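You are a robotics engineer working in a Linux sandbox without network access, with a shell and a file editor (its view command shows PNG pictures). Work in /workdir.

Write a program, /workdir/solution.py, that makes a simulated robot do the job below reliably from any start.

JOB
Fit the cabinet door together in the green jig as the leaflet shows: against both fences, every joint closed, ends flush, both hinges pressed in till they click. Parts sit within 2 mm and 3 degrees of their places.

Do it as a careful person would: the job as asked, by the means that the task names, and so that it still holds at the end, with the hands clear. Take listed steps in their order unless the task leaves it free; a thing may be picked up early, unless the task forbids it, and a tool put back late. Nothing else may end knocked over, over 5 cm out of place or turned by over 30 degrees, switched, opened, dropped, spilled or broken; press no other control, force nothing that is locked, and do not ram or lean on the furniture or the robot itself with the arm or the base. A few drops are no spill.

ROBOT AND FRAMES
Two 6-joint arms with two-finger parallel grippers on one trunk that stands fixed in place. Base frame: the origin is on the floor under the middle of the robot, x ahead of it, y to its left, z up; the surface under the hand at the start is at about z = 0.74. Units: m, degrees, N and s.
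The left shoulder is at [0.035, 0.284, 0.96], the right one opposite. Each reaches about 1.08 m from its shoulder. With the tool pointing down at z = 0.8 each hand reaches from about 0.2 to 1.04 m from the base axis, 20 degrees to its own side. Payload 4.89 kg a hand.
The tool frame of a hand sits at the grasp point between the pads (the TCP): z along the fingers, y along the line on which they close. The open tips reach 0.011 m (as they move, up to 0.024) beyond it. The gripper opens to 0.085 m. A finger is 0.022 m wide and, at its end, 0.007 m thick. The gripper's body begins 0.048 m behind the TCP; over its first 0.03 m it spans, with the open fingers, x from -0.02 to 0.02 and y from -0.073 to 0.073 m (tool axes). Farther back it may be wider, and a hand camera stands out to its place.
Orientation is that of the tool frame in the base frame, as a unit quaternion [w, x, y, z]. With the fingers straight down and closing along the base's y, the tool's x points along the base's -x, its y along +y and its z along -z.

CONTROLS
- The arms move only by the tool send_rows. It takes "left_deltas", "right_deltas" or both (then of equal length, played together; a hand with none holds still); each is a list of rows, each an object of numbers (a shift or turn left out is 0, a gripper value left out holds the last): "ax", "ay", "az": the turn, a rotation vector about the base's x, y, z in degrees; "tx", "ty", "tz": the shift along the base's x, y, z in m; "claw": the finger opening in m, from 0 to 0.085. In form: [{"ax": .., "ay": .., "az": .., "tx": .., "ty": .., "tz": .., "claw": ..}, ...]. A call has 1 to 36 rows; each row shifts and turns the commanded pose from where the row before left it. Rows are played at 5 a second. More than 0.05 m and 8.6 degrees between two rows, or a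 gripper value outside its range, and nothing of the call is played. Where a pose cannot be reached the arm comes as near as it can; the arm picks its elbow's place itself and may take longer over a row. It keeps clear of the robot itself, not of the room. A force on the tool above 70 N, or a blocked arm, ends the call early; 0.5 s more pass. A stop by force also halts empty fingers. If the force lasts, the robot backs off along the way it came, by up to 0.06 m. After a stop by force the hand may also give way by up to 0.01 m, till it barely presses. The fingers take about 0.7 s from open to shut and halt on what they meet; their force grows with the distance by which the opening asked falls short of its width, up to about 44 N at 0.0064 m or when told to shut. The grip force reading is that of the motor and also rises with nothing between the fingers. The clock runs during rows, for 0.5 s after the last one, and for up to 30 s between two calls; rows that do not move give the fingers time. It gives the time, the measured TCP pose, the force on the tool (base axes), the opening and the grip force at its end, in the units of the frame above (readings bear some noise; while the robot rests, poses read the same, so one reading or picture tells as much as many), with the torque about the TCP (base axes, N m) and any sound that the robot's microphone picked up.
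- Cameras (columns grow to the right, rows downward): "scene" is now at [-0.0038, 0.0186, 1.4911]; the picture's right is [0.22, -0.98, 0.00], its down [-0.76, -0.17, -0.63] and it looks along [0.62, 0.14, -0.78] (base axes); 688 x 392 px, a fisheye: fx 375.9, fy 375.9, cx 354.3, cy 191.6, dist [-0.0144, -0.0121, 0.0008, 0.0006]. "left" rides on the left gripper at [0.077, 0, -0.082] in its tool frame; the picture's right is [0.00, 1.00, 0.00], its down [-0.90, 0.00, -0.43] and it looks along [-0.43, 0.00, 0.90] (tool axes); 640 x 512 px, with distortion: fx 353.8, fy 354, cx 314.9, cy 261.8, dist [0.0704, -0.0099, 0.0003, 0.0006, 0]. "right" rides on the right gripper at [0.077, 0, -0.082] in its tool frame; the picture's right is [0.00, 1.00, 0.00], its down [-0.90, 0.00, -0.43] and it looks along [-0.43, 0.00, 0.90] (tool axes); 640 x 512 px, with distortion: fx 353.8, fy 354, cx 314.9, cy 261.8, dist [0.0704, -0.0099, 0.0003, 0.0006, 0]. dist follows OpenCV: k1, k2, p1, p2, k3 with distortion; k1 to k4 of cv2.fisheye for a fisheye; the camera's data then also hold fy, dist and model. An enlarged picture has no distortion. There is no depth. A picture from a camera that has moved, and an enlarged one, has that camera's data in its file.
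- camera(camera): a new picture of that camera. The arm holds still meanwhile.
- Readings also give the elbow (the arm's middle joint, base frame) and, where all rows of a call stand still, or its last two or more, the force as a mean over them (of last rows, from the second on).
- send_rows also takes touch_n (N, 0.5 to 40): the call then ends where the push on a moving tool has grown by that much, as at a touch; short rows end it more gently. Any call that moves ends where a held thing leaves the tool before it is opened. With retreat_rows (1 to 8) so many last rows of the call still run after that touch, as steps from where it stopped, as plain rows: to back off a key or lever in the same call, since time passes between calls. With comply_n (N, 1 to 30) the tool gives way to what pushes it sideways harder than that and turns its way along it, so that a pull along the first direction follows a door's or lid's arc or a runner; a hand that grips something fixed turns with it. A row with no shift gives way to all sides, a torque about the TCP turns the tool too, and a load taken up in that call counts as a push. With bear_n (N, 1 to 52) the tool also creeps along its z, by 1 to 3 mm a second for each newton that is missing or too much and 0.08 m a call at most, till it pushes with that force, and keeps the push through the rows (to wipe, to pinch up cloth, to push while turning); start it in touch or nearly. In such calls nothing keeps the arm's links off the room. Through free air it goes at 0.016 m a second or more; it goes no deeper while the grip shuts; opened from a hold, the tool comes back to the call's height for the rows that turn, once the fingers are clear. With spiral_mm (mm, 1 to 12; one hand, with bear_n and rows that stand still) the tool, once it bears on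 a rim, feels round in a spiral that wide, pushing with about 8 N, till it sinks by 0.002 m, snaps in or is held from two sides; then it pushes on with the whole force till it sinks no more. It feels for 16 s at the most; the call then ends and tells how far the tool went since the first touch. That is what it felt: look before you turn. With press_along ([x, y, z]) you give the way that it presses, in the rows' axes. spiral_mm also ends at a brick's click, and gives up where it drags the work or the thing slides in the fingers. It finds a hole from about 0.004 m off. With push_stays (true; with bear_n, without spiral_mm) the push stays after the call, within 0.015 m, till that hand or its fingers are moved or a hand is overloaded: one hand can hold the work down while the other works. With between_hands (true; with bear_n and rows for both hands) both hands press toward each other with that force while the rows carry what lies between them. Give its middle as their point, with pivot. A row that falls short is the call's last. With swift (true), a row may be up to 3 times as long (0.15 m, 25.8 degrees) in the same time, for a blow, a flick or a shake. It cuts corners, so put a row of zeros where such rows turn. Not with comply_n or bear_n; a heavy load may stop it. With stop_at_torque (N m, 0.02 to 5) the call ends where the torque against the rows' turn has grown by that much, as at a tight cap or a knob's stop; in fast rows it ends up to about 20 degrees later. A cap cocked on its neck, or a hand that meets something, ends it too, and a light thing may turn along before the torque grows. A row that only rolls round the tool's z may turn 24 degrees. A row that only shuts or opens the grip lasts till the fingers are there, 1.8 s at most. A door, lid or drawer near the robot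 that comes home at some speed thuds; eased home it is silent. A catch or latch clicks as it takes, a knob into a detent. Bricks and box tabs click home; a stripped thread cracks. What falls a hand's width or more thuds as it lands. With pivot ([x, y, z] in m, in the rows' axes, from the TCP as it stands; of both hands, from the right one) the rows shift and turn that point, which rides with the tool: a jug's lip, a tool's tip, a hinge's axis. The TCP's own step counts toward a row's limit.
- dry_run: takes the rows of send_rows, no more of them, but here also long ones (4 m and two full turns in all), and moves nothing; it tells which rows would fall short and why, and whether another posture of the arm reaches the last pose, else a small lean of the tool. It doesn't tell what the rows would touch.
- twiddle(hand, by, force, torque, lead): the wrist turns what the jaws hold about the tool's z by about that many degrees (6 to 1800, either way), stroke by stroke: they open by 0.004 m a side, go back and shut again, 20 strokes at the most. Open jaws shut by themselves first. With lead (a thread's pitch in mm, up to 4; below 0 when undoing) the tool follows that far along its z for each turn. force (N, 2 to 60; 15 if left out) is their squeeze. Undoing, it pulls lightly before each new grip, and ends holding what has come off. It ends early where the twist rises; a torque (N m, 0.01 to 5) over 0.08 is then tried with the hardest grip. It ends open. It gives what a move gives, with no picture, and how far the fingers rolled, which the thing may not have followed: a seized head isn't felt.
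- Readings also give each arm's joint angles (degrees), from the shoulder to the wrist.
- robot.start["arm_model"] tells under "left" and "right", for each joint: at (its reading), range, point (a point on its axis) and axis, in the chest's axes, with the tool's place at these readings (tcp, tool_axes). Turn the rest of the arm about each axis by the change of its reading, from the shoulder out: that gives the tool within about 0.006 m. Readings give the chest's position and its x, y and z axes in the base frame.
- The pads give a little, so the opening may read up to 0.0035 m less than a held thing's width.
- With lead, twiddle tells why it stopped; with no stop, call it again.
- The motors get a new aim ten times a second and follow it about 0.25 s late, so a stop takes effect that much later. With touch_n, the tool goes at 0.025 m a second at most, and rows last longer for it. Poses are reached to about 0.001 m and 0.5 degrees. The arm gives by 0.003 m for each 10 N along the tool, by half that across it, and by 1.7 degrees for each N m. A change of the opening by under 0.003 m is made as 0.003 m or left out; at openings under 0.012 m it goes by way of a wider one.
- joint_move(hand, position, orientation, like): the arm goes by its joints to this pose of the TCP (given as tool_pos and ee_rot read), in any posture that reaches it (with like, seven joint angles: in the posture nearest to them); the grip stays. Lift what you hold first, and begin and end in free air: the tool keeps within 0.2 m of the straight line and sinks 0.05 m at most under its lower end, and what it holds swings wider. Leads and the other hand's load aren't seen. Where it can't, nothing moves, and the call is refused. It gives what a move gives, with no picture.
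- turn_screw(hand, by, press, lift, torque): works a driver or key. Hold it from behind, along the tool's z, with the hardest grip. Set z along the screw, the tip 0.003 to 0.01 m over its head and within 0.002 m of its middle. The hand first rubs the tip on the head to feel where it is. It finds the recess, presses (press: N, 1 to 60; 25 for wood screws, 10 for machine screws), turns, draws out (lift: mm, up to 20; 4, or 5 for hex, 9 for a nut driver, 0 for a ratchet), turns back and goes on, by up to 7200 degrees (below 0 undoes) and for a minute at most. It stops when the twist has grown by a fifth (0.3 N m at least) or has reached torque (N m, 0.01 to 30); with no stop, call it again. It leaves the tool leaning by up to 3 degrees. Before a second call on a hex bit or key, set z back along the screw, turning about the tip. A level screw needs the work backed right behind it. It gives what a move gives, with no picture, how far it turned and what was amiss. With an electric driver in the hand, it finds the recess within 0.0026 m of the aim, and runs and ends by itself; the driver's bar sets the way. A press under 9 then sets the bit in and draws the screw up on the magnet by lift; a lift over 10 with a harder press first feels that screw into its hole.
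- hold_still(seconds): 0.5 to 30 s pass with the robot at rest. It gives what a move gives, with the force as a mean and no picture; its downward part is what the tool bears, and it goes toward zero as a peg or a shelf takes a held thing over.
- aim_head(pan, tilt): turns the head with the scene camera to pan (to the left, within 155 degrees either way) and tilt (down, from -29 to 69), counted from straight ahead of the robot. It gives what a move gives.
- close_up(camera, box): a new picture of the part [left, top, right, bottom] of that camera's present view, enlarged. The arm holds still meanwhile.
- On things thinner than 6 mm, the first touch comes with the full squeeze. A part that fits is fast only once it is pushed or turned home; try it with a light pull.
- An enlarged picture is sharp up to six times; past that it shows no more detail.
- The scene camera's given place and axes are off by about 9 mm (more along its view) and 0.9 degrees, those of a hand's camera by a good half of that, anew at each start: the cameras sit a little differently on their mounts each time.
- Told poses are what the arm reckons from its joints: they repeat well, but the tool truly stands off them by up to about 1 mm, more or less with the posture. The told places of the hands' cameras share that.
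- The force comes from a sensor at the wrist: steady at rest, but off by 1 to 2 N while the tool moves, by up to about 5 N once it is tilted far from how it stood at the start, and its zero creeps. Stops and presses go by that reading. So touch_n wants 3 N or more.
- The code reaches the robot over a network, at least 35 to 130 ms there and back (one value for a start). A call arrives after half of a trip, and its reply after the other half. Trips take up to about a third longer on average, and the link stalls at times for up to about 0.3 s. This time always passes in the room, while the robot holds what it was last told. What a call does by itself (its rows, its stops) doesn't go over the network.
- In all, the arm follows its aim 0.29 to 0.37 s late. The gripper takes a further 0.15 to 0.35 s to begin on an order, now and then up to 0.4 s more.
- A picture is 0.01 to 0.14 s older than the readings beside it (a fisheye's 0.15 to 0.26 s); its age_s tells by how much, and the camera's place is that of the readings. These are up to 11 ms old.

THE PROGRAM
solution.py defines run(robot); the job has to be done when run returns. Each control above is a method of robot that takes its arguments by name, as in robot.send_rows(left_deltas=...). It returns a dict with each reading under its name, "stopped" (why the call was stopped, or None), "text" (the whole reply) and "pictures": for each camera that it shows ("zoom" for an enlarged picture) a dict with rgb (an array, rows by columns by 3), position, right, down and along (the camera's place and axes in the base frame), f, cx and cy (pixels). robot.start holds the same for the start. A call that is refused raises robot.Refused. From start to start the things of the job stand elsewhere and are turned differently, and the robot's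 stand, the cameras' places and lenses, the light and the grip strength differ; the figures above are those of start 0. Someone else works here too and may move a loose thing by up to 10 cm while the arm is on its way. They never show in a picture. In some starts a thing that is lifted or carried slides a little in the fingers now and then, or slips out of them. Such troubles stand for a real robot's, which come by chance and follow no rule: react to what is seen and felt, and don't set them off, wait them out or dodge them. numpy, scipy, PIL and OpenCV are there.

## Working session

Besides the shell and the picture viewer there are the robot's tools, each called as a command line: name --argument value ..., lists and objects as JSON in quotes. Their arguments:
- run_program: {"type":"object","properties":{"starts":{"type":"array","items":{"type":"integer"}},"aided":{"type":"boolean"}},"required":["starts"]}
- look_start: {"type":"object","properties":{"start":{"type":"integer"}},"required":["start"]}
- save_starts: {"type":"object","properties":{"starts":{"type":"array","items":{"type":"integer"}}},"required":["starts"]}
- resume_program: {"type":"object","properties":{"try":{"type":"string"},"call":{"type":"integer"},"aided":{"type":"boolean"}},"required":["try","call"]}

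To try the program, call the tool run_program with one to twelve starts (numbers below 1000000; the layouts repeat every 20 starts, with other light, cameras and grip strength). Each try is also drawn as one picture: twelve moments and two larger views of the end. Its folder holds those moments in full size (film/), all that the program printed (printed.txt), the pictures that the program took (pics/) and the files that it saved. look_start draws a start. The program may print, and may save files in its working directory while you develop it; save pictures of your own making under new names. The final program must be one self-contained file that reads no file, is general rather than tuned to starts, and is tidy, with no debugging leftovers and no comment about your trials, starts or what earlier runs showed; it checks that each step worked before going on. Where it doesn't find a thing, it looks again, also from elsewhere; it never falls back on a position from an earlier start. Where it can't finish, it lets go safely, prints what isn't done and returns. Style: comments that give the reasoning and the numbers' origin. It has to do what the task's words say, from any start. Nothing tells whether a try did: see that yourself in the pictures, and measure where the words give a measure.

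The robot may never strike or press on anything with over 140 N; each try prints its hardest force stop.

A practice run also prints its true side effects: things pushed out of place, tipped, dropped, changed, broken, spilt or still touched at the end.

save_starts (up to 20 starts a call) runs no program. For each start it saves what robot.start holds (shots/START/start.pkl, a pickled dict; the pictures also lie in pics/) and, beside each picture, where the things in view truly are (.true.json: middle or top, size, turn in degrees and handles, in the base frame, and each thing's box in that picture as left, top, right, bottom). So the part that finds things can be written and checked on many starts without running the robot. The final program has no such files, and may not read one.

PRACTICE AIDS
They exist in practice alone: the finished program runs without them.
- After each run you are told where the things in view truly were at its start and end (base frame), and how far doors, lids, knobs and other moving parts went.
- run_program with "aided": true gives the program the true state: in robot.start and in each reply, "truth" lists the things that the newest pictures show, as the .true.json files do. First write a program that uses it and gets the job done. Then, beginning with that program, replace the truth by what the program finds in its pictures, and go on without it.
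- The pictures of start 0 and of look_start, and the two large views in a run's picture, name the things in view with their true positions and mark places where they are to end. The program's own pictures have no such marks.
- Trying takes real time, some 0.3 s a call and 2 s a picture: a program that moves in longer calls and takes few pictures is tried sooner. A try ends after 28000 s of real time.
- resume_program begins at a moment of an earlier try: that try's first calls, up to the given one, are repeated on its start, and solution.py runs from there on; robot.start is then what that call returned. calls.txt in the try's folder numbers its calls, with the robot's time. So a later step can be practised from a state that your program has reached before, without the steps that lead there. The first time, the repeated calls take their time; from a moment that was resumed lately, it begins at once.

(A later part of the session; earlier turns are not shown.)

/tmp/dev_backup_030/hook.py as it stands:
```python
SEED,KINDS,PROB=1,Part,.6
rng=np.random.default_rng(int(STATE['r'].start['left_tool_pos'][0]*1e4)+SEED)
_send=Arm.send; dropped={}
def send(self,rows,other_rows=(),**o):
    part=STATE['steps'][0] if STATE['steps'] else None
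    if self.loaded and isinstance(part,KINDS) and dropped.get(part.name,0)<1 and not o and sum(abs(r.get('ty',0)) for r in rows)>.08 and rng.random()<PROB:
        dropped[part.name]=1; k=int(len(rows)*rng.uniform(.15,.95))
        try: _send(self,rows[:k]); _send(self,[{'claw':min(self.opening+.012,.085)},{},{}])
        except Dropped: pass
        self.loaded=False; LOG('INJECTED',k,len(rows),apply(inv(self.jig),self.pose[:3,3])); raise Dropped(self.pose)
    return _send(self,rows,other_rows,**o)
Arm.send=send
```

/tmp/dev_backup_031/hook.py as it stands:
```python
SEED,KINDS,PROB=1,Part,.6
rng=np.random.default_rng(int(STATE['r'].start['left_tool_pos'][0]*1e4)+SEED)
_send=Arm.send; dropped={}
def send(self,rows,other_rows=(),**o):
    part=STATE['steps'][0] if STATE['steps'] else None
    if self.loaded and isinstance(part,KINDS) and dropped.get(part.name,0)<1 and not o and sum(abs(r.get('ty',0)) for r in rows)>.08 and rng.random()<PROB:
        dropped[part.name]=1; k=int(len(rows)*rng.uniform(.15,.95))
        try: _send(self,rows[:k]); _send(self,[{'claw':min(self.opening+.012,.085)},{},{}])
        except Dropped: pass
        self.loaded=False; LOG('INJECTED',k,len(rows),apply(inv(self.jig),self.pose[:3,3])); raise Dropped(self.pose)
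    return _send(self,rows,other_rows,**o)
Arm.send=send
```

```bash
cd /workdir/dev; ls; cat final.sh; wc -l p*.py; grep -n "slanted\|lay_flat" p*.py
```

```text
build.sh
c1.py
cal0.pkl
cal14.pkl
cam.py
d_collect.py
d_fine.py
d_run.py
ds.py
e1.py
e2.py
e3.py
ed.py
final.sh
g1.py
h1.py
h2.py
h3.py
h4.py
hinge_pairs.pkl
hook.py
hook_cal.txt
hook_drop.txt
hook_probe.txt
href0.pkl
href1.pkl
lint.py
log.sh
logs.sh
ls.py
lv.py
mont.py
p1_geometry.py
p2_vision.py
p3_arm.py
p4_bench.py
p5_wood.py
p6_panel.py
p7_hinge.py
p8_job.py
pl.sh
q.py
res.sh
resume.txt
score.py
sol.py
t1.py
t10.py
t11.py
t12.py
t2.py
t3.py
t4.py
t5.py
t6.py
t7.py
t8.py
t9.py
xlib.py
#!/bin/bash
# builds the final, stripped solution.py
cd /workdir/dev; cat p[0-9]_*.py | grep -v -E '^\s*(LOG|SAVE)\(' | python3 -c "
import sys,re
s=sys.stdin.read(); s=re.sub(r'\n{4,}','\n\n\n',s).rstrip()+'\n'; open('../solution.py','w').write(s)"
python3 lint.py
   261 p1_geometry.py
   391 p2_vision.py
   258 p3_arm.py
   284 p4_bench.py
   280 p5_wood.py
   350 p6_panel.py
   288 p7_hinge.py
    65 p8_job.py
  2177 total
p5_wood.py:73:                self.lay_flat(arm, view)
p5_wood.py:126:            slanted = [fit(views, self.family, nudged(pose, [0, 0, z, *pitch * pose[:3, 1]]), ANY_WAY,
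p5_wood.py:129:            mark, slanted = likeliest(views, self.family, slanted, built)
p5_wood.py:131:            pose = pose if tilt_of(slanted) < 1.7 and apart(slanted, pose) < 4 * MM else slanted
p5_wood.py:132:            LOG('  slanted', round(mark, 2), TRUE(pose, self.shape.name, self.shape.middle * [0, 0, 0] + [0, 0, .0095]))
p5_wood.py:205:    def lay_flat(self, arm, view):
```

```bash
cd /workdir/dev; cat p5_wood.py; cat hook.py
```

```text
# ---------------------------------------------------------------------------------------------
# Stiles and rails
# ---------------------------------------------------------------------------------------------

class FrameMember(Part):
    """One stile or rail. `landing` is the offset from its place at which it can be lowered with
    the fingers clear of fences, pads and tongues."""

    # Fingertip heights over the part's underside. Carrying, only the thin tips reach below a
    # fence's top (12 mm); sliding, they pass over fences and panels (12.4 mm).
    CARRY_TIPS, SLIDE_TIPS = 6.5 * MM, 14 * MM

    def __init__(self, bench, name, shape, place, landing, to_fence):
        # Where a stop sets the place, the picture only has to confirm it. A turn may move the ends by 1 mm.
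        tolerance = MM, MM if to_fence else 0.65 * MM, np.degrees(MM / shape.radius)
        super().__init__(bench, name, shape, place, tolerance, stops=(True, to_fence))
        self.landing = shift(*np.array(landing) * MM) @ place
        self.is_stile = shape in (BORED_STILE, PLAIN_STILE)
        self.family = PLAIN_STILE if self.is_stile else MIDDLE_RAIL
        self.width = shape.size[1]

    def advance(self):
        """Looks at the part and takes the next step with it. True once it sits in its place."""
        arm, pose = self.locate()
        if self.shape is MIDDLE_RAIL and pose[:3, 0] @ arm.jig[:3, 0] < 0:
            pose = pose @ turn("z", 180)  # it fits either way round
        if self.sits(arm, pose):
            return True
        miss = (inv(arm.jig) @ pose - self.place)[:3, 3]
        askew = norm(turn_between(arm.jig @ self.place, pose))
        # Lengthwise it has a free lane on the board; across, pads and tongues are near.
        slack = (self.landing - self.place)[:2, 3] - 12 * MM - 0.06 * np.abs(self.place[:2, 0])
        if (miss[:2] > slack).all() and (miss[:2] < 5 * MM).all() and abs(miss[2]) < 3 * MM and askew < 8:
            self.slide_home(arm, pose)
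        elif plan := self.plan_carry(arm, pose):
            self.carry(arm, pose, *plan)
        else:
            self.expected = self.bench.drag_clear(arm, self.shape, pose)
        return False

    # Finding it

    def locate(self):
        """The arm that sees the part, and the part's pose. The search begins where it was last
        put or lost, goes on beside the jig (stiles left, rails right), and then takes in all."""
        bench = self.bench
        if not self.is_stile and PANEL not in bench.loose:
            survey_rack(bench)  # the rails have to pass it
        spots = [(0.02, 0.3)] if self.is_stile else [(-0.07, -0.36), (0.13, -0.33)]
        if self.fell_at is not None:
            spots.insert(0, apply(inv(bench.left.jig), self.fell_at)[:2])
        elif self.expected is not None:
            arm = bench.nearest_arm(self.expected[:3, 3])
            mark, pose = self.confirm(arm, self.close_look(arm, self.expected), self.expected, 0.02, range(-6, 7, 2))
            LOG('  confirm', round(mark, 2))
            if mark > 0.6:
                return arm, pose
            spots.insert(0, (inv(arm.jig) @ self.expected)[:2, 3])
        self.expected = None
        for arm, point, view in bench.overviews(spots, 0.42):
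            yaws = range(0, 180, 2 if self.is_stile else 5)
            sightings = self.detect(arm, [view], self.family, point, 0.22, yaws, 14)
            LOG('  seen', np.array([m for m, p in sightings]))
            bench.loose[self.family] = [(self.family, pose) for mark, pose in sightings if mark > 0.62]
            found = [pose for mark, pose in sightings if mark > 0.5]
            if self.fell_at is not None and norm((self.fell_at - point)[:2]) < MM:
                found = [pose for pose in found if norm((pose[:3, 3] - point)[:2]) < 0.13]
            for rough in sorted(found, key=lambda pose: self.identify(view, pose) is None):
                pose = self.inspect(arm, view, rough)
                if pose is not None:
                    return arm, pose
            if self.fell_at is not None and norm(self.fell_at - point) < 0.25:
                self.lay_flat(arm, view)
        raise Missing(self.name)

    def detect(self, arm, views, shape, centre, radius, yaws, count):
        """Sightings on the table or on the board; after a fall, also on top of the door."""
        def possible(pose):
            x, y, z = apply(inv(arm.jig), pose[:3, 3])
            off_board = max(abs(x + 0.005) - 0.14, abs(y) - 0.185)
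            return ((off_board > -0.02 if z < -6 * MM else off_board < 0.02)
                    and all(apart(pose, place) > 0.015 for _, place in built))

        built = self.bench.built(arm)
        levels = [-BOARD_HEIGHT, 0] + [THICKNESS] * (self.fell_at is not None)
        return detect(views, shape, [shift(z=arm.jig[2, 3] + level) for level in levels], centre, radius, yaws, built,
                      count, possible)

    def close_look(self, arm, pose):
        top = apply(pose, [0, 0, THICKNESS])
        if self.is_stile:
            # Seen from this high, both ends show past the fingers however the hand is turned.
            return self.bench.look(arm, top, 0.34)
        return self.bench.look(arm, top, 0.26, size=0.2)

    def identify(self, view, pose):
        """The pose with the groove on its -y side if this is the kind of part wanted, else None."""
        poses = [pose, pose @ turn("z", 180)]
        if self.is_stile:
            marks = []
            for option in poses:
                places, strengths = support([view], BORED_STILE, option)
                rims = strengths[(np.abs(places[:, :2]) < [0.15, 0.026]).all(1)]
                marks.append(rims.mean() if len(rims) else 0.0)
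            LOG('  bores', np.array(marks))
            return poses[int(np.argmax(marks))] if (max(marks) > 0.5) == (self.shape is BORED_STILE) else None
        grooved = rail_grooves(view, pose)
        LOG('  grooves', grooved)
        if grooved is None or sum(grooved) != (2 if self.shape is MIDDLE_RAIL else 1):
            return None
        return poses[0] if grooved[0] else poses[1]

    def inspect(self, arm, overview, rough):
        """The exact pose of a thing sighted from afar, if it is the part wanted; else None."""
        view = self.close_look(arm, rough)
        built = self.bench.built(arm)
        # Together the two pictures tell its level; the near one alone places it more exactly.
        yaws = yaw_of(rough) + np.arange(-6, 7, 2)
        sightings = self.detect(arm, [overview, view], self.family, rough[:3, 3], 0.025, yaws, 3)
        pose = fit([view], self.family, sightings[0][1] if sightings else rough, others=built)
        mark = belief([view], self.family, pose, built)
        LOG('  inspect', pose[:3, 3] * 1e3, round(yaw_of(pose), 1), round(mark, 2))
        if self.fell_at is not None or mark < 0.7:
            # It may lie propped on something, and only more pictures give its height and slope.
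            views = [view] + self.bench.stereo(arm, pose[:3, 3], 0.3)
            slanted = [fit(views, self.family, nudged(pose, [0, 0, z, *pitch * pose[:3, 1]]), ANY_WAY,
                           reaches=np.array([8, 6, 4, 3, 2, 2]) * MM)
                       for z in (0, -0.01, 0.01) for pitch in (0, -7, 7)]
            mark, slanted = likeliest(views, self.family, slanted, built)
            # Within the errors of that measurement, the level rest is the more exact answer.
            pose = pose if tilt_of(slanted) < 1.7 and apart(slanted, pose) < 4 * MM else slanted
            LOG('  slanted', round(mark, 2), TRUE(pose, self.shape.name, self.shape.middle * [0, 0, 0] + [0, 0, .0095]))
        pose = self.identify(view, pose) if mark > 0.55 else None
        if pose is not None and self.shape is PLAIN_STILE:
            # From above both edges of this stile look alike, so each is looked at from its side.
            bands = [banding(self.bench.look(arm, apply(pose, [0, side * 0.028, 0.01]), 0.29,
                                             -side * 0.8 * pose[:3, 1] - [0, 0, 1], size=0.14), pose, side)
                     for side in (-1, 1)]
            LOG('  bands', np.array(bands))
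            if max(bands) < 1.8 * min(bands):
                return None
            pose = pose if bands[0] > bands[1] else pose @ turn("z", 180)
        return pose

    # Moving it

    def grasps(self, tips):
        """Grasps across the part in its own frame, the most upright and central ones first."""
        alongs = (0, -0.02, 0.02, -0.04, 0.04) if self.is_stile else (0, -0.015, 0.015, -0.03, 0.03)
        options = itertools.product(alongs, range(-40, 41, 10), (0, -6, 6, -12, 12))
        for cost, along, lean, roll in sorted((np.abs(option) @ (700, 1, 5), *option) for option in options):
            yield cost, [at_tips([along, 0, tips], self.width - 2 * MM, yaw, lean, roll) for yaw in (0, 180)]

    def plan_carry(self, arm, pose):
        """A grasp and a destination for it: the landing spot, or, where this arm cannot get the
        part there, the free strip along the jig's front, which both arms reach; else None."""
        bench = self.bench
        around, at_jig = bench.obstacles(arm, pose), [(FENCES, arm.jig)] + bench.built(arm)
        landings = [self.landing] + [self.landing @ turn("z", 180)] * (self.shape is MIDDLE_RAIL)
        relays = [shift(-0.112, -0.012) @ turn("z", yaw) for yaw in (yaw_of(self.place) if self.is_stile else 90,
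                                                                    -90, 90)]
        for limit, goals in ((30, landings), (30, relays), (200, landings), (200, relays)):
            if goals is relays and apart(arm.jig @ relays[0], pose) < 0.02:
                continue
            for cost, pair in self.grasps(self.CARRY_TIPS):
                plans = [(grasp, arm.jig @ goal) for grasp in pair
                         if cost <= limit and arm.gets_at(pose @ grasp, self.width + 10 * MM, around, 2 * MM)
                         for goal in goals
                         if arm.gets_at(arm.jig @ goal @ grasp, self.width + 4 * MM, at_jig, 0.0)]
                if plans:
                    LOG('  plan', cost, goals is relays)
                    return min(plans, key=lambda plan: arm.rolling(pose @ plan[0], plan[1] @ plan[0]))
        return None

    def carry(self, arm, pose, grasp, goal):
        """Takes the part to the goal and lowers it there till it is felt to rest."""
        bench = self.bench
        self.expected = pose
        arm.travel(shift(z=0.035) @ pose @ grasp, bench.safe_height(arm), claw=self.width + 10 * MM)
        # A last look from between the fingers: someone may have moved it meanwhile.
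        view = arm.view()
        seen = fit([view], self.shape, pose, others=bench.built(arm))
        LOG('  last look', (seen - pose)[:3, 3] * 1e3, round(belief([view], self.shape, seen, bench.built(arm)), 2))
        if belief([view], self.shape, seen, bench.built(arm)) < 0.6:
            raise Trouble(f"the {self.name} is no longer where it was")
        self.take(arm, seen @ grasp, squeeze=8 * MM)
        grasp = inv(seen) @ arm.pose
        bench.pick_up(arm, seen, grasp[2, 3])
        way = [seen, goal]
        if self.is_stile:
            # A stile is turned over the jig's left half, away from leaflet, rack and hinges.
            places = [apply(inv(arm.jig), end[:3, 3]).clip([-0.1, 0.02, -1], [0, 0.18, 1]) for end in way]
            way[1:1] = [shift(*apply(arm.jig, place) - end[:3, 3]) @ end for place, end in zip(places, way)]
        level = max(bench.clear_level(arm, way, 0.05 if self.is_stile else self.shape.radius), seen[2, 3] + 0.015)
        LOG('  level', round(level - bench.table(arm), 3))
        above = shift(z=0.022) @ goal @ grasp
        arm.move(*(arm.raised(part @ grasp, level + grasp[2, 3]) for part in way), above, pace=STEADY)
        LOG(arm.view() and TRUE(arm.pose @ inv(grasp), self.shape.name, (0, 0, .0095)))
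        arm.settle(above)
        arm.feel([0, 0, -0.028], 4, step=3 * MM)
        LOG('  down', (arm.pose - goal @ grasp)[:3, 3] * 1e3)
        self.expected, self.fell_at = goal, None
        bench.let_go(arm, self.width + 4 * MM)

    def lay_flat(self, arm, view):
        """If the part has fallen on its narrow side, tips it over with a fingertip."""
        bench = self.bench
        shape = STILE_ON_EDGE if self.is_stile else RAIL_ON_EDGE
        mark, pose = next(iter(self.detect(arm, [view], shape, self.fell_at, 0.14, range(0, 180, 3), 6)), (0, None))
        LOG('  on edge', round(mark, 2), pose is not None and (pose[:3, 3], yaw_of(pose)))
        if mark < 0.5:
            return
        sides = sorted((pose, pose @ turn("z", 180)),
                       key=lambda side: -bench.room(arm, self.family, side @ shift(y=0.04), pose))
        if self.shape is BORED_STILE:
            # The face that is pushed comes to lie on top, so it has to be the one with the bores.
            face = sides[0] @ shift(0, THICKNESS / 2, self.width / 2) @ turn("x", 90)
            if self.identify(bench.look(arm, face[:3, 3], 0.32, DOWN - 0.8 * face[:3, 2]), face) is None:
                sides.reverse()
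        for yaw in (0, 180):
            start, end = (sides[0] @ at_tips([0, y, self.width - 8 * MM], 0.0, yaw) for y in (-0.026, 0.012))
            if arm.slides(start, end):
                arm.travel(shift(z=0.03) @ start, bench.safe_height(arm), claw=0.0)
                arm.move(start, end, pace=GENTLE)
                raise Trouble(f"the {self.name} stood on its edge")

    def take(self, arm, tool, squeeze):
        if arm.move(tool, pace=GENTLE, touch_n=6):
            raise Trouble(f"something is in the way of the fingers at the {self.name}")
        arm.settle(tool)
        arm.grip(self.width - squeeze)
        LOG('  took', arm.opening, arm.force, (arm.pose - tool)[:3, 3] * 1e3)
        # The pads give by less than half of the squeeze; empty fingers go all the way.
        if not -0.6 * squeeze < arm.opening - self.width < 3 * MM:
            raise Trouble(f"the fingers missed the {self.name}")

    def slide_home(self, arm, pose):
        """Holds the part by its top lip and slides it sideways, then towards the long fence."""
        bench = self.bench
        goal = self.aim(arm, pose)
        at_jig = [(FENCES, arm.jig)] + [thing for thing in bench.built(arm) if thing[0] is not PANEL]
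        # Once the rails are in, a stile can only be taken beside the panels.
        alongs = (0, 0.06, -0.06, 0.045, -0.045, 0.075, -0.075) if self.is_stile else (0, 0.03, -0.03)
        yaws = sorted((0, 180), key=lambda yaw: arm.rolling(*(part @ pointing_down(yaw) for part in (pose, goal))))
        grasps = [at_tips([along, 0, self.SLIDE_TIPS], self.width - MM, yaw, lean)
                  for lean in (0, 10, -10, 20, -20) for along in alongs for yaw in yaws]
        grasp = next((grasp for grasp in grasps if arm.slides(pose @ grasp, goal @ grasp)
                      and all(arm.gets_at(part @ grasp, self.width + 8 * MM, at_jig, MM)
                              for part in (pose, goal))), None)
        if grasp is None:
            raise Trouble(f"the {self.name}'s place is out of reach")
        self.expected, self.fell_at = pose, None
        arm.travel(shift(z=0.012) @ pose @ grasp, bench.safe_height(arm), claw=self.width + 8 * MM)
        self.take(arm, pose @ grasp, squeeze=4 * MM)
        # Aiming a millimetre too low presses the part flat on the board with some 2 N.
        arm.send([{"tz": -1.2 * MM}])
        ahead, left = arm.jig[:3, 0], arm.jig[:3, 1]

        def lacking(direction):
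            return ((goal @ grasp)[:3, 3] - arm.pose[:3, 3]) @ direction

        def reached():
            return shift(*-sum(way * max(lacking(way), 0) for way in (ahead, left))) @ arm.jig @ self.place

        arm.send([{"az": float(turn_between(arm.pose, goal @ grasp)[2])}])
        arm.feel(left * (lacking(left) + 4 * MM * self.stops[1]), 12, step=4 * MM)
        LOG('  sideways', round(lacking(left) * 1e3, 1), arm.force)
        if lacking(left) > 2 * MM:
            self.expected = reached()
            raise Trouble(f"the {self.name} caught on its way sideways")
        # Aiming 6 mm too far presses with some 15 N; a joint that has resisted gets twice that.
        firmness = 2 if self.slides > 2 and (goal - pose)[:3, 3] @ ahead > 1.5 * MM else 1
        arm.feel(ahead * (lacking(ahead) + 6 * MM * firmness), 18 * firmness, step=4 * MM)
        LOG('  ahead', round(lacking(ahead) * 1e3, 1), round(lacking(left) * 1e3, 1), arm.force)
        self.expected = reached()
        if norm(arm.force) > 7:
            arm.relax()
        bench.let_go(arm, self.width + 8 * MM)


# drop wooden parts rolled and from higher up, so that they land anyhow
STATE['steps'][:]=[p for p in STATE['steps'][:7] if isinstance(p,FrameMember)][:5]
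rng=np.random.default_rng(int(STATE['r'].start['left_tool_pos'][0]*1e4)); n={}
_pick=Bench.pick_up
def pick_up(self,arm,pose,hang):
    _pick(self,arm,pose,hang); part=STATE['steps'][0]
    if part.name in n: return
    n[part.name]=1; up=shift(z=.05)@arm.pose
    for a in (62,-62):
        end=shift(z=.02)@up@turn('x',a)
        if arm.slides(up,end) and clearance(end,.06,self.obstacles(arm))>.003:
            arm.move(up,end,pace=STEADY)
            try: arm.grip(OPEN)
            except Dropped: pass
            arm.loaded=False; LOG('INJECTED roll',a); p=arm.pose; arm.move(arm.pose@shift(z=-.04),pace=STEADY); raise Dropped(p)
Bench.pick_up=pick_up
```

```bash
cd /workdir/dev; cat p8_job.py; cat p2_vision.py
```

```text
# ---------------------------------------------------------------------------------------------
# The job
# ---------------------------------------------------------------------------------------------

def leaflet(bench):
    """The parts in the leaflet's order. Their places follow from the fences and their sizes."""
    return [FrameMember(bench, "bored stile", BORED_STILE, shift(0.087) @ turn("z", -90), (-12.5, -12), True),
            FrameMember(bench, "first end rail", END_RAIL, shift(0, 0.14), (-30, -12.5), True),
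            Panel(bench, "first panel", 0.07),
            FrameMember(bench, "middle rail", MIDDLE_RAIL, shift(), (-86, -12.5), False),
            Panel(bench, "second panel", -0.07),
            FrameMember(bench, "second end rail", END_RAIL, shift(0, -0.14) @ turn("z", 180), (-86, -13), False),
            FrameMember(bench, "plain stile", PLAIN_STILE, shift(-0.087) @ turn("z", 90), (-24, -12), True),
            Hinge(bench, "first hinge", -0.1),
            Hinge(bench, "second hinge", 0.1)]


def complete(bench, part):
    """Works on a part till it is seen in its place. Three rounds do when nothing goes wrong."""
    if part in bench.fitted:
        bench.fitted.remove(part)
    searches, troubled = 0, False
    for _ in range(20):
        SAVE(bench, part)
        try:
            if troubled:
                bench.recover()
            troubled = False
            if part.advance():
                bench.fitted.append(part)
                return
        except Trouble as trouble:
            print(f"{part.name}: {trouble}")
            LOG('TROUBLE', trouble)
            troubled = True
            if isinstance(trouble, Dropped):
                part.fell_at = trouble.point
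            searches += isinstance(trouble, Missing)
            if searches == 2:
                raise
    raise Trouble(f"the {part.name} could not be fitted")


def with_checks(parts):
    """The parts in order, with two rounds in which earlier ones are checked and set right: before
    the plain stile hides the panels' last edges, and after the hinges have been pressed in."""
    frame, panels = ([part for part in parts if isinstance(part, kind)] for kind in (FrameMember, Panel))
    return parts[:6] + parts[:5] + parts[6:] + frame + panels


def run(robot):
    bench = Bench(robot)
    parts = leaflet(bench)
    try:
        bench.find_jig()
        for part in with_checks(parts):
            complete(bench, part)
        print("The door is together.")
    except (Trouble, robot.Refused) as trouble:
        left_over = ", ".join(part.name for part in parts if part not in bench.fitted)
        print(f"Stopping because {trouble}. Not fitted: {left_over}.")
    finally:
        bench.withdraw()


# ---------------------------------------------------------------------------------------------
# Seeing
# ---------------------------------------------------------------------------------------------

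# The step in each tone that counts as half an edge: a few times the cameras' grain.
FAINT = {"pale": 0.15, "red": 0.04, "metal": 0.08}

# How freely a fit may move a pose (m along and degrees about the base's axes).
ON_SURFACE = np.array([0.01, 0.01, 1e-6, 1e-3, 1e-3, 10.0])
ALONG_Y = np.array([1e-6, 0.01, 1e-6, 1e-3, 1e-3, 1e-3])
ANY_WAY = np.array([0.01, 0.01, 0.01, 10.0, 10.0, 10.0])


class View:
    """A hand camera's picture with its geometry; `mount` corrects the camera's told place."""

    def __init__(self, picture, mount, tool, opening):
        self.rgb = picture["rgb"]
        self.focal = np.array([picture["f"], picture.get("fy", picture["f"])])
        self.centre = np.array([picture["cx"], picture["cy"]])
        self.distortion = np.array(picture.get("dist", np.zeros(5)), float)
        self.told = shift(*picture["position"])
        axes = np.array([picture["right"], picture["down"], picture["along"]]).T
        self.told[:3, :3] = Rotation.from_matrix(axes).as_matrix()
        self.pose = self.told @ mount
        self.tool = tool
        self.slopes = {}
        self.clear = self._mask_fingers(opening)

    @property
    def eye(self):
        return self.pose[:3, 3]

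    def project(self, points):
        local = (np.asarray(points) - self.eye) @ self.pose[:3, :3]
        # The lens model only holds inside the picture, so far-off rays are kept just outside it.
        x, y = np.moveaxis((local[..., :2] / local[..., 2:].clip(1e-3)).clip(-1.5, 1.5), -1, 0)
        k1, k2, p1, p2, k3 = self.distortion
        r2 = x * x + y * y
        radial = 1 + r2 * (k1 + r2 * (k2 + r2 * k3))
        return np.stack([x * radial + 2 * p1 * x * y + p2 * (r2 + 2 * x * x),
                         y * radial + p1 * (r2 + 2 * y * y) + 2 * p2 * x * y], -1) * self.focal + self.centre

    def _mask_fingers(self, opening):
        mask = np.zeros(self.rgb.shape[:2], np.uint8)
        mask[4:-4, 4:-4] = 1
        points = fingers(opening).points
        for side in (-1, 1):
            grown = points[side * points[:, 1] > 0, None] + 2 * MM * np.r_[np.eye(3), -np.eye(3)]
            pixels = self.project(apply(self.tool, grown.reshape(-1, 3)))
            cv2.fillConvexPoly(mask, cv2.convexHull(pixels.astype(np.int32)), 0)
        return mask

    @staticmethod
    def sample(image, pixels):
        grid = np.asarray(pixels, np.float32)
        values = cv2.remap(image, grid.reshape(len(grid), -1, 2), None, cv2.INTER_LINEAR)
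        return values.reshape(grid.shape[:-1] + image.shape[2:])

    def shows(self, points):
        return self.sample(self.clear, self.project(points)) > 0 if len(points) else np.zeros(0, bool)

    def slope(self, tone):
        if tone not in self.slopes:
            self.slopes[tone] = edge_steps(self.rgb, tone, 1.0)
        return self.slopes[tone]

    def outline(self, shape, pose, others=()):
        """The thing's edge points in this picture, and the outward normals there."""
        points, tangents, outwards = shape.edges(pose, self.eye, others)
        seen = self.shows(points)
        points, tangents, outwards = points[seen], tangents[seen], outwards[seen]
        pixels = self.project(points)
        normals = unit(self.project(points + 1e-4 * tangents) - pixels)[:, ::-1] * [1, -1]
        return points, normals * np.sign(dot(normals, self.project(points + 1e-4 * outwards) - pixels))[:, None]


def edge_steps(rgb, tone, blur):
    """The gradient of a tone, scaled to the relative height of the step that would cause it.

    Being relative, it does not depend on exposure or colour cast. Pale wood is the only thing
    that is bright in all three channels; the panels are redder than all around them.
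    """
    smooth = cv2.GaussianBlur(rgb.astype(np.float32), (0, 0), blur) + 10
    if tone == "red":
        level = (smooth[..., 0] - smooth[..., 1]) / (smooth[..., 0] + smooth[..., 1])
        scale = np.ones_like(level)
    else:
        level = smooth.min(-1) if tone == "pale" else smooth.mean(-1)
        scale = cv2.GaussianBlur(level, (0, 0), 5 * blur)
    return np.stack(np.gradient(level)[::-1], -1) * (3.2 * blur / scale[..., None])


def find_edges(view, shape, pose, reach, others=()):
    """For each edge point of the thing, the likeliest edge in the picture within reach of it.

    Gives the points, their normals, the pixels found, the edges' strengths (0 to 1) and the
    size of a pixel at each point.
    """
    points, normals = view.outline(shape, pose, others)
    pixel = norm(points - view.eye, axis=1) / view.focal[0]
    if not len(points):
        return points, normals, normals, pixel, pixel
    steps = np.linspace(-1, 1, 25)
    span = np.maximum(reach / pixel, 2.0)
    pixels = view.project(points)
    line = pixels[:, None] + (span[:, None] * steps)[..., None] * normals[:, None]
    beside = normals[:, None, ::-1] * [1.5, -1.5]
    slope = sum(view.sample(view.slope(shape.tone), line + k * beside) for k in (-1, 0, 1)) / 3
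    fall = -dot(slope, normals[:, None])
    fall = np.abs(fall) if shape.tone == "metal" else fall.clip(0)
    strength = fall ** 2 / (dot(slope, slope) + FAINT[shape.tone] ** 2)
    peak = (fall[:, 1:-1] >= fall[:, :-2]) & (fall[:, 1:-1] > fall[:, 2:])
    best = (peak * (strength * (1 - 0.5 * steps ** 2))[:, 1:-1]).argmax(1) + 1
    rows = np.arange(len(points))
    # The top of a parabola through the fall one pixel before and after places the edge finely.
    before, after = (np.abs(dot(view.sample(view.slope(shape.tone), line[rows, best] + k * normals), normals))
                     for k in (-1, 1))
    here = np.abs(dot(view.sample(view.slope(shape.tone), line[rows, best]), normals))
    fine = (0.5 * (after - before) / (2 * here - before - after).clip(1e-6)).clip(-0.6, 0.6)
    return (points, normals, line[rows, best] + fine[:, None] * normals,
            strength[rows, best] * peak[rows, best - 1], pixel)


def fit(views, shape, pose, freedom=ON_SURFACE, others=(), reaches=(5 * MM, 3 * MM, 2 * MM, 2 * MM)):
    """The pose near the given one at which the thing's edges lie on those of the pictures."""
    moved = np.zeros(6)
    probes = np.diag([1e-4] * 3 + [1e-2] * 3)
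    for reach in reaches:
        gaps, rates, weights = [], [], []
        for view in views:
            points, normals, found, strength, pixel = find_edges(view, shape, pose, reach, others)
            pixels, local = view.project(points), apply(inv(pose), points)
            gaps.append(dot(found - pixels, normals) * pixel)
            rates.append(np.array([dot(view.project(apply(nudged(pose, probe), local)) - pixels, normals)
                                   * pixel / probe.sum() for probe in probes]).T)
            weights.append(strength)
        gaps, rates, weights = np.concatenate(gaps), np.vstack(rates) * freedom, np.concatenate(weights)
        step = np.zeros(6)
        for width in reach * np.array([1.5, 1.0, 0.6, 0.6]):
            # Least squares that trusts an edge less the farther it lies from the rest's consensus.
            trust = weights / (1 + ((gaps - rates @ step) / width) ** 2) ** 2 / min(reach, 2 * MM) ** 2
            step = np.linalg.solve(rates.T @ (rates * trust[:, None]) + np.eye(6),
                                   rates.T @ (gaps * trust) - moved)
        moved += step
        pose = nudged(pose, step * freedom)
    return pose


def support(views, shape, pose, others=(), within=1.0 * MM):
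    """Edge points in the thing's own frame, and how well the pictures bear each out (0 to 1)."""
    places, marks = [], []
    for view in views:
        points, normals, found, strength, pixel = find_edges(view, shape, pose, 1.5 * within, others)
        gap = dot(found - view.project(points), normals) / np.maximum(within / pixel, 1.3)
        places.append(apply(inv(pose), points))
        marks.append(strength * np.exp(-0.5 * gap ** 4))
    return np.vstack(places), np.concatenate(marks)


def mean_support(views, shape, pose, within=1.0 * MM):
    marks = support(views, shape, pose, within=within)[1]
    return marks.sum() / max(len(marks), 1)


def belief(views, shape, pose, others=(), sides_needed=2):
    """The support averaged side by side, so that a long thing's short ends count in full.

    A thing in plain view scores 0.75 or more, and one with a side hidden about 0.6; an outline
    that meets a stray edge or two stays near 0.3. The limits set on it lie between these.
    """
    places, marks = support(views, shape, pose, others)
    places = (places - shape.middle) / shape.size.clip(0.04)
    sides = np.c_[places, -places].argmax(1)
    means = [marks[sides == side].mean() for side in range(6) if (sides == side).sum() >= 5]
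    return np.sum(means) / max(len(means), sides_needed)


def likeliest(views, shape, poses, others=()):
    return max(((belief(views, shape, pose, others), pose) for pose in poses), key=lambda pair: pair[0],
               default=(0.0, None))


def search(views, shape, rests, centre, radius, yaws, cell, count, possible=lambda pose: True):
    """The likeliest poses of a thing that lies in one of its rests within radius of a point,
    leaving out those that the test `possible` rejects.

    The pictures are rectified to the height of each edge point. Trying all places at once then
    comes down to adding up shifted maps of edge direction.
    """
    inner, rim = int(radius / cell) + 1, int(shape.radius / cell) + 2
    ticks = np.arange(-inner - rim, inner + rim + 1) * cell
    plane = np.stack(np.meshgrid(centre[0] + ticks, centre[1] + ticks, [0.0]), -1)[:, :, 0]
    # Metal may be brighter or darker than its ground; doubling the angles drops the sign.
    power = 2 if shape.tone == "metal" else 1
    base = apply(rests[0], shape.points[0])[2]
    maps = {}

    def directions(view, level):
        if (view, level) not in maps:
            pixels = view.project(plane + [0, 0, base + level * cell])
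            blur = 0.4 * cell * view.focal[0] / abs(view.eye[2] - base)
            flat = view.sample(cv2.GaussianBlur(view.rgb, (0, 0), blur), pixels)
            steps = edge_steps(flat, shape.tone, 0.8) @ [1, 1j]
            field = (steps / np.sqrt(np.abs(steps) ** 2 + (2 * FAINT[shape.tone]) ** 2)) ** power
            field *= cv2.erode(view.sample(view.clear, pixels), np.ones((5, 5)))
            maps[view, level] = field.astype(np.complex64)
        return maps[view, level]

    size = 2 * inner + 1
    peaks = []
    for rest, yaw in itertools.product(rests, yaws):
        pose = shift(*centre[:2]) @ turn("z", yaw) @ rest
        total, used = np.zeros((size, size), np.complex64), 1e-9
        for view in views:
            edges = shape.edges(pose, view.eye)
            points, tangents, outwards = (part[::len(edges[0]) // 70 + 1] for part in edges)
            across = np.cross(tangents, points - view.eye)
            inward = unit(across[:, :2] * -np.sign(dot(across, outwards))[:, None]) @ [1, -1j]
            cells = np.round((points - [centre[0], centre[1], base]) / cell).astype(int) + [rim, rim, 0]
            for (i, j, level), weight in zip(cells, (inward ** power).astype(np.complex64)):
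                total += directions(view, level)[j:j + size, i:i + size] * weight
            used += len(points)
        score = total.real / used
        tops = np.argwhere(score == ndimage.maximum_filter(score, 9))
        for j, i in tops[np.argsort(-score[tuple(tops.T)])[:count]]:
            peaks.append((score[j, i], shift((i - inner) * cell, (j - inner) * cell) @ pose))
    chosen = []
    for _, pose in sorted(peaks, key=lambda peak: -peak[0]):
        if possible(pose) and all(apart(pose, other) > 4 * cell or norm(turn_between(pose, other)) > 15
                                  for other in chosen):
            chosen.append(pose)
            if len(chosen) == count:
                break
    return chosen


def detect(views, shape, rests, centre, radius, yaws, others=(), count=6, possible=lambda pose: True):
    """Fitted poses with their beliefs, the best first, and no two of them in one spot."""
    poses = [fit(views, shape, pose, others=others)
             for pose in search(views, shape, rests, centre, radius, yaws, 3 * MM, count, possible)]
    found = []
    for mark, pose in sorted(((belief(views, shape, pose, others), pose) for pose in poses),
                             key=lambda pair: -pair[0]):
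        middle = apply(pose, shape.middle)
        if all((np.abs(apply(inv(other), middle) - shape.middle) > shape.size.clip(0.08) / 2).any()
               for _, other in found):
            found.append((mark, pose))
    return found


def paleness(view, points):
    return view.sample(view.rgb.astype(np.float32), view.project(points)).min(-1)


def rail_grooves(view, pose):
    """Whether the -y and the +y side of a rail is grooved; None if the picture cannot tell.

    Beside a groove the tenon is cut back, so the ground shows there in place of pale wood.
    """
    grooved = []
    for side in (-1, 1):
        shares = []
        for end in (-1, 1):
            patch = np.array([[end * x, side * y, 12.5] for x in (64, 65, 66) for y in (19, 20.5, 22)]) * MM
            points = apply(pose, patch)
            beyond = points + 0.03 * unit(points - view.eye)
            if view.shows(points).all() and not MIDDLE_RAIL.hides(pose, beyond, view.eye, 0.5 * MM).any():
                tenon = paleness(view, apply(pose, patch * [1, 0.4, 1])).mean()
                ground = paleness(view, apply(pose, patch + [end * 8 * MM, 0, 0])).mean()
                if tenon > 1.3 * ground:
                    shares.append((paleness(view, points).mean() - ground) / (tenon - ground))
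        if not shares or 0.4 < np.mean(shares) < 0.6:
            return None
        grooved.append(np.mean(shares) < 0.5)
    return grooved


def banding(view, pose, side):
    """How strongly a stile's long face is striped: a groove shows as bands, a plain face is even."""
    points = apply(pose, np.array([[[x, side * 28, z] for z in np.arange(3.5, 16)]
                                   for x in range(-60, 61, 4)]) * MM)
    seen = view.shows(points.reshape(-1, 3)).reshape(points.shape[:2]).all(1)
    if seen.sum() < 8:
        raise Trouble("the stile's edge is not in view")
    profile = np.median(np.log(paleness(view, points[seen]) + 10), axis=0)
    return np.abs(np.diff(profile, 2)).sum()


def red_mask(view):
    """Where the picture is clearly redder than the brown table that fills most of it."""
    rgb = cv2.GaussianBlur(view.rgb.astype(np.float32), (0, 0), 1.2) + 10
    redness = (rgb[..., 0] - rgb[..., 1]) / (rgb[..., 0] + rgb[..., 1])
    return ((redness > np.percentile(redness[redness > 0], 35) + 0.06) & (view.clear > 0)).astype(np.uint8)


def red_share(view, mask, pose, others):
    """How much of a panel at this pose would show, and show red."""
    points = apply(pose, np.array([[x, y, 3] for x in range(-60, 61, 10) for y in range(-45, 46, 10)]) * MM)
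    red = view.sample(mask, view.project(points)) > 0
    for shape, place in others:
        red &= ~shape.hides(place, points, view.eye, MM)
    return red.mean()


def red_sheets(view, whole, known):
    """Poses at which a panel would fill a red patch of the picture. Patches are taken both whole
    and less the panels at the known poses, which may adjoin or lie under the one sought."""
    rest = whole.copy()
    for pose in known:
        cv2.fillConvexPoly(rest, cv2.convexHull(view.project(apply(pose, PANEL.skeleton)).astype(np.int32)), 0)
    corners = np.c_[PANEL_BODY[0], np.zeros(4)] * MM
    poses = []
    for mask in (rest, whole)[:1 + bool(known)]:
        mask = cv2.morphologyEx(mask, cv2.MORPH_OPEN, np.ones((5, 5)))
        for patch in cv2.findContours(mask, cv2.RETR_EXTERNAL, cv2.CHAIN_APPROX_SIMPLE)[0]:
            hull = cv2.convexHull(patch)
            if cv2.contourArea(patch) < 2000 or len(hull) < 4:
                continue
            lens = np.array([[view.focal[0], 0, view.centre[0]], [0, view.focal[1], view.centre[1]], [0, 0, 1]])
            quad = cv2.approxPolyN(hull, 4).reshape(4, 2).astype(float)
            for first in (0, 1):
                _, turns, places, _ = cv2.solvePnPGeneric(corners, np.roll(quad, first, axis=0), lens, view.distortion,
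                                                          flags=cv2.SOLVEPNP_IPPE)
                poses += [nudged(np.eye(4), np.r_[place.ravel(), np.degrees(swing.ravel())])
                          for swing, place in zip(turns, places) if np.isfinite(swing).all()]
    return [view.pose @ pose @ shift(z=-3 * MM) for pose in poses]


def glints(view, centre, radius):
    """Spots where bare metal shines, the brightest first. Metal mostly mirrors the brown table,
    but its curved parts show small highlights that are far bluer than table or wood."""
    cell = 2 * MM
    rgb = cv2.GaussianBlur(view.rgb.astype(np.float32), (0, 0), 0.8) + 5
    brown = (view.clear > 0) & (rgb[..., 0] > rgb[..., 1])
    if not brown.any():
        return []
    red, green, blue = np.moveaxis(rgb / np.median(rgb[brown], axis=0), -1, 0)
    small = blue - cv2.morphologyEx(blue, cv2.MORPH_OPEN, np.ones((15, 15)))
    shine = (blue > 1.12 * red) & (green < 1.5 * red) & (blue > 1.1) & (small > 0.35) & (view.clear > 0)
    ticks = np.arange(-radius, radius, cell)
    plane = np.stack(np.meshgrid(centre[0] + ticks, centre[1] + ticks, [centre[2]]), -1)[:, :, 0]
    share = cv2.GaussianBlur(view.sample(shine.astype(np.float32), view.project(plane)), (0, 0), 8)
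    # Highlights cover 7 to 35 % of a hinge's surroundings, and 1 % of a nail's.
    tops = np.argwhere((share == ndimage.maximum_filter(share, 31)) & (share > 0.025))
    return [plane[tuple(top)] for top in sorted(tops, key=lambda top: -share[tuple(top)])]


def find_green_board(picture):
    """The jig's pose, to a few centimetres, from a picture of the head camera; or None."""
    rgb = cv2.GaussianBlur(picture["rgb"].astype(np.float32), (0, 0), 1.5) + 5
    green = (rgb[..., 1] > 1.25 * rgb[..., 0]) & (rgb[..., 1] > 0.98 * rgb[..., 2])
    labels, count = ndimage.label(ndimage.binary_opening(green, iterations=2))
    lens = np.array([[picture["f"], 0, picture["cx"]], [0, picture["fy"], picture["cy"]], [0, 0, 1]])
    eye, height = np.array(picture["position"]), TABLE_GUESS + BOARD_HEIGHT
    for label in range(1, count + 1):
        pixels = np.argwhere(labels == label)[:, None, ::-1].astype(float)
        rays = cv2.fisheye.undistortPoints(pixels.copy(), lens, np.array(picture["dist"], float))[:, 0]
        rays = np.c_[rays, np.ones(len(rays))] @ [picture["right"], picture["down"], picture["along"]]
        places = eye + rays * (height - eye[2]) / rays[:, 2:]
        middle, size, angle = cv2.minAreaRect(places[:, :2].astype(np.float32))
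        # Inside its fences the board measures 0.26 by 0.35 m, and its middle is 15 and 10 mm
        # off the jig's origin.
        if np.allclose(sorted(size), (0.26, 0.35), atol=0.05):
            return shift(*middle, height) @ turn("z", (angle + 45) % 90 - 45) @ shift(15 * MM, 10 * MM)
    return None


def calibrate(views, sightings, jig):
    """The camera's mount error and the jig's pose that explain the pads in all the views."""
    edges = [find_edges(view, PADS, pose, 1.5 * MM) for view, pose in zip(views, sightings)]
    # The task gives the mount errors as some 5 mm (more along the view) and half a degree.
    spread = np.array([0.005, 0.005, 0.01, 0.5, 0.5, 0.5, 1.0, 1.0, 1.0, 100.0])

    def unpack(x):
        x = x * spread
        return nudged(np.eye(4), x[:6]), nudged(jig, np.r_[x[6:9], 0, 0, x[9]])

    def misses(x):
        mount, pose = unpack(x)
        parts = [x]
        for view, sighting, (points, normals, found, strength, _) in zip(views, sightings, edges):
            view.pose = view.told @ mount
            parts.append(dot(view.project(apply(pose @ inv(sighting), points)) - found, normals) * strength)
        return np.concatenate(parts)

    rough = least_squares(misses, np.zeros(10), x_scale="jac")
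    best = least_squares(misses, rough.x, loss="soft_l1", f_scale=0.5, x_scale="jac")
    return *unpack(best.x), np.median(np.abs(misses(best.x)))
```

```bash
cd /workdir/dev; cat res.sh; cat d_run.py; head -80 ../runs/041_start4/printed.txt | cut -c1-200
```

```text
#!/bin/bash
echo "$1 $2" > /workdir/dev/resume.txt; /workdir/dev/build.sh d_run.py
import pickle,time,os
np.set_printoptions(precision=2,suppress=True,linewidth=170)
STATE={}
def LOG(*a):
    with open('log.txt','a') as f: print(f"[{STATE['r'].n} {STATE['r'].clock:.0f}s]",*a,file=f)
class Spy:
    def __init__(s,r): s.r=r; s.n=0; s.clock=r.start['clock']; s.start=r.start; s.Refused=r.Refused; s.truth=None
    def __getattr__(s,k):
        f=getattr(s.r,k)
        def g(**kw):
            o=f(**kw); s.n+=1; s.clock=o.get('clock',s.clock)
            if o.get('stopped') and 'as was asked' not in o['stopped']: LOG('STOPPED',o['stopped'])
            for key in o:
                if key not in s.start and 'mean force' not in key and 'joints allow' not in key and key not in('taken','truth') and not key.startswith('stopped in') and 'times; it' not in key and 'stops so far' not in key: LOG('KEY',key,o[key])
            if o.get('truth') and o.get('pictures'): s.truth=o['truth']
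            return o
        return g
_view=Arm.view
def view(self,*a,**k):
    v=_view(self,*a,**k); r=STATE['r']
    cv2.imwrite(f'v{r.n:03d}.png',v.rgb[...,::-1])
    d={k:x for k,x in v.__dict__.items() if k not in('rgb','slopes','clear')}
    STATE.setdefault('views',{})[r.n]=dict(view=d,hand=self.name,opening=self.opening,jig=self.jig,truth=r.truth)
    pickle.dump(STATE['views'],open('views.pkl','wb'))
    return v
Arm.view=view
class Pk(pickle.Pickler):
    def persistent_id(s,o):
        if isinstance(o,Spy): return 'robot'
        if isinstance(o,Shape): return [k for k,v in globals().items() if v is o][0]
        if isinstance(o,type) and globals().get(o.__name__) is o and o.__module__==Shape.__module__: return o.__name__
class Up(pickle.Unpickler):
    def persistent_load(s,p): return STATE['r'] if p=='robot' else globals()[p]
def SAVE(bench,part):
    r=STATE['r']; LOG('--',part.name)
    if not os.path.exists('start.pkl'): pickle.dump(r.start,open('start.pkl','wb'))
    with open(f'state_{r.n}.pkl','wb') as f: Pk(f).dump((bench,STATE['steps']))
def LOAD():
    t,n=open('/workdir/dev/resume.txt').read().split(); r=STATE['r']; r.n=int(n)
    r.start=pickle.load(open(f'/workdir/runs/{t}/start.pkl','rb'))
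    return Up(open(f'/workdir/runs/{t}/state_{n}.pkl','rb')).load()
def run(robot):
    robot=STATE['r']=Spy(robot); t0=time.time()
    if robot.clock>0: bench,steps=LOAD()
    else:
      bench=Bench(robot); bench.find_jig()
      for a in (bench.left,bench.right): LOG(a.name,a.jig[:3,3]*1e3,round(yaw_of(a.jig),2),a.mount[:3,3]*1e3)
      steps=leaflet(bench)
      if os.path.exists('/workdir/dev/only.txt'): steps=[steps[int(i)] for i in open('/workdir/dev/only.txt').read().split()]
      else: steps=with_checks(steps)
    STATE['steps']=steps; STATE['bench']=bench
    if os.path.exists('/workdir/dev/hook.py'): exec(open('/workdir/dev/hook.py').read(),globals())
    try:
        while steps: complete(bench,steps[0]); last=steps.pop(0)
    except (Trouble,SystemExit) as e: LOG('GAVE UP',e); print(e)
    else: LOG('DONE'); bench.look(bench.left,bench.left.jig[:3,3],.34,yaw=0); SAVE(bench,last)
    bench.withdraw()
def TRUE(pose,name='press-in hinge',c=(0,.0015,.03)):
    c=apply(pose,c); T=[t for t in STATE['r'].truth or [] if t['name']==name.replace('panel','door panel')]; s=f"at {c*1e3} yaw {yaw_of(pose):.1f} tilt {tilt_of(pose):.1f}"
    if not T: return s
    t=min(T,key=lambda t:norm(c-t['centre'])); return s+f" err {(c-t['centre'])*1e3} true yaw {t['yaw']} tilt {t.get('tilt')}"
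bored stile: a part slipped out of the fingers
bored stile: the bored stile stood on its edge
bored stile: the bored stile stood on its edge
bored stile: the bored stile stood on its edge
bored stile: the bored stile stood on its edge
bored stile: the bored stile stood on its edge
bored stile: the bored stile stood on its edge
first end rail: a part slipped out of the fingers
middle rail: a part slipped out of the fingers
second end rail: a part slipped out of the fingers
```

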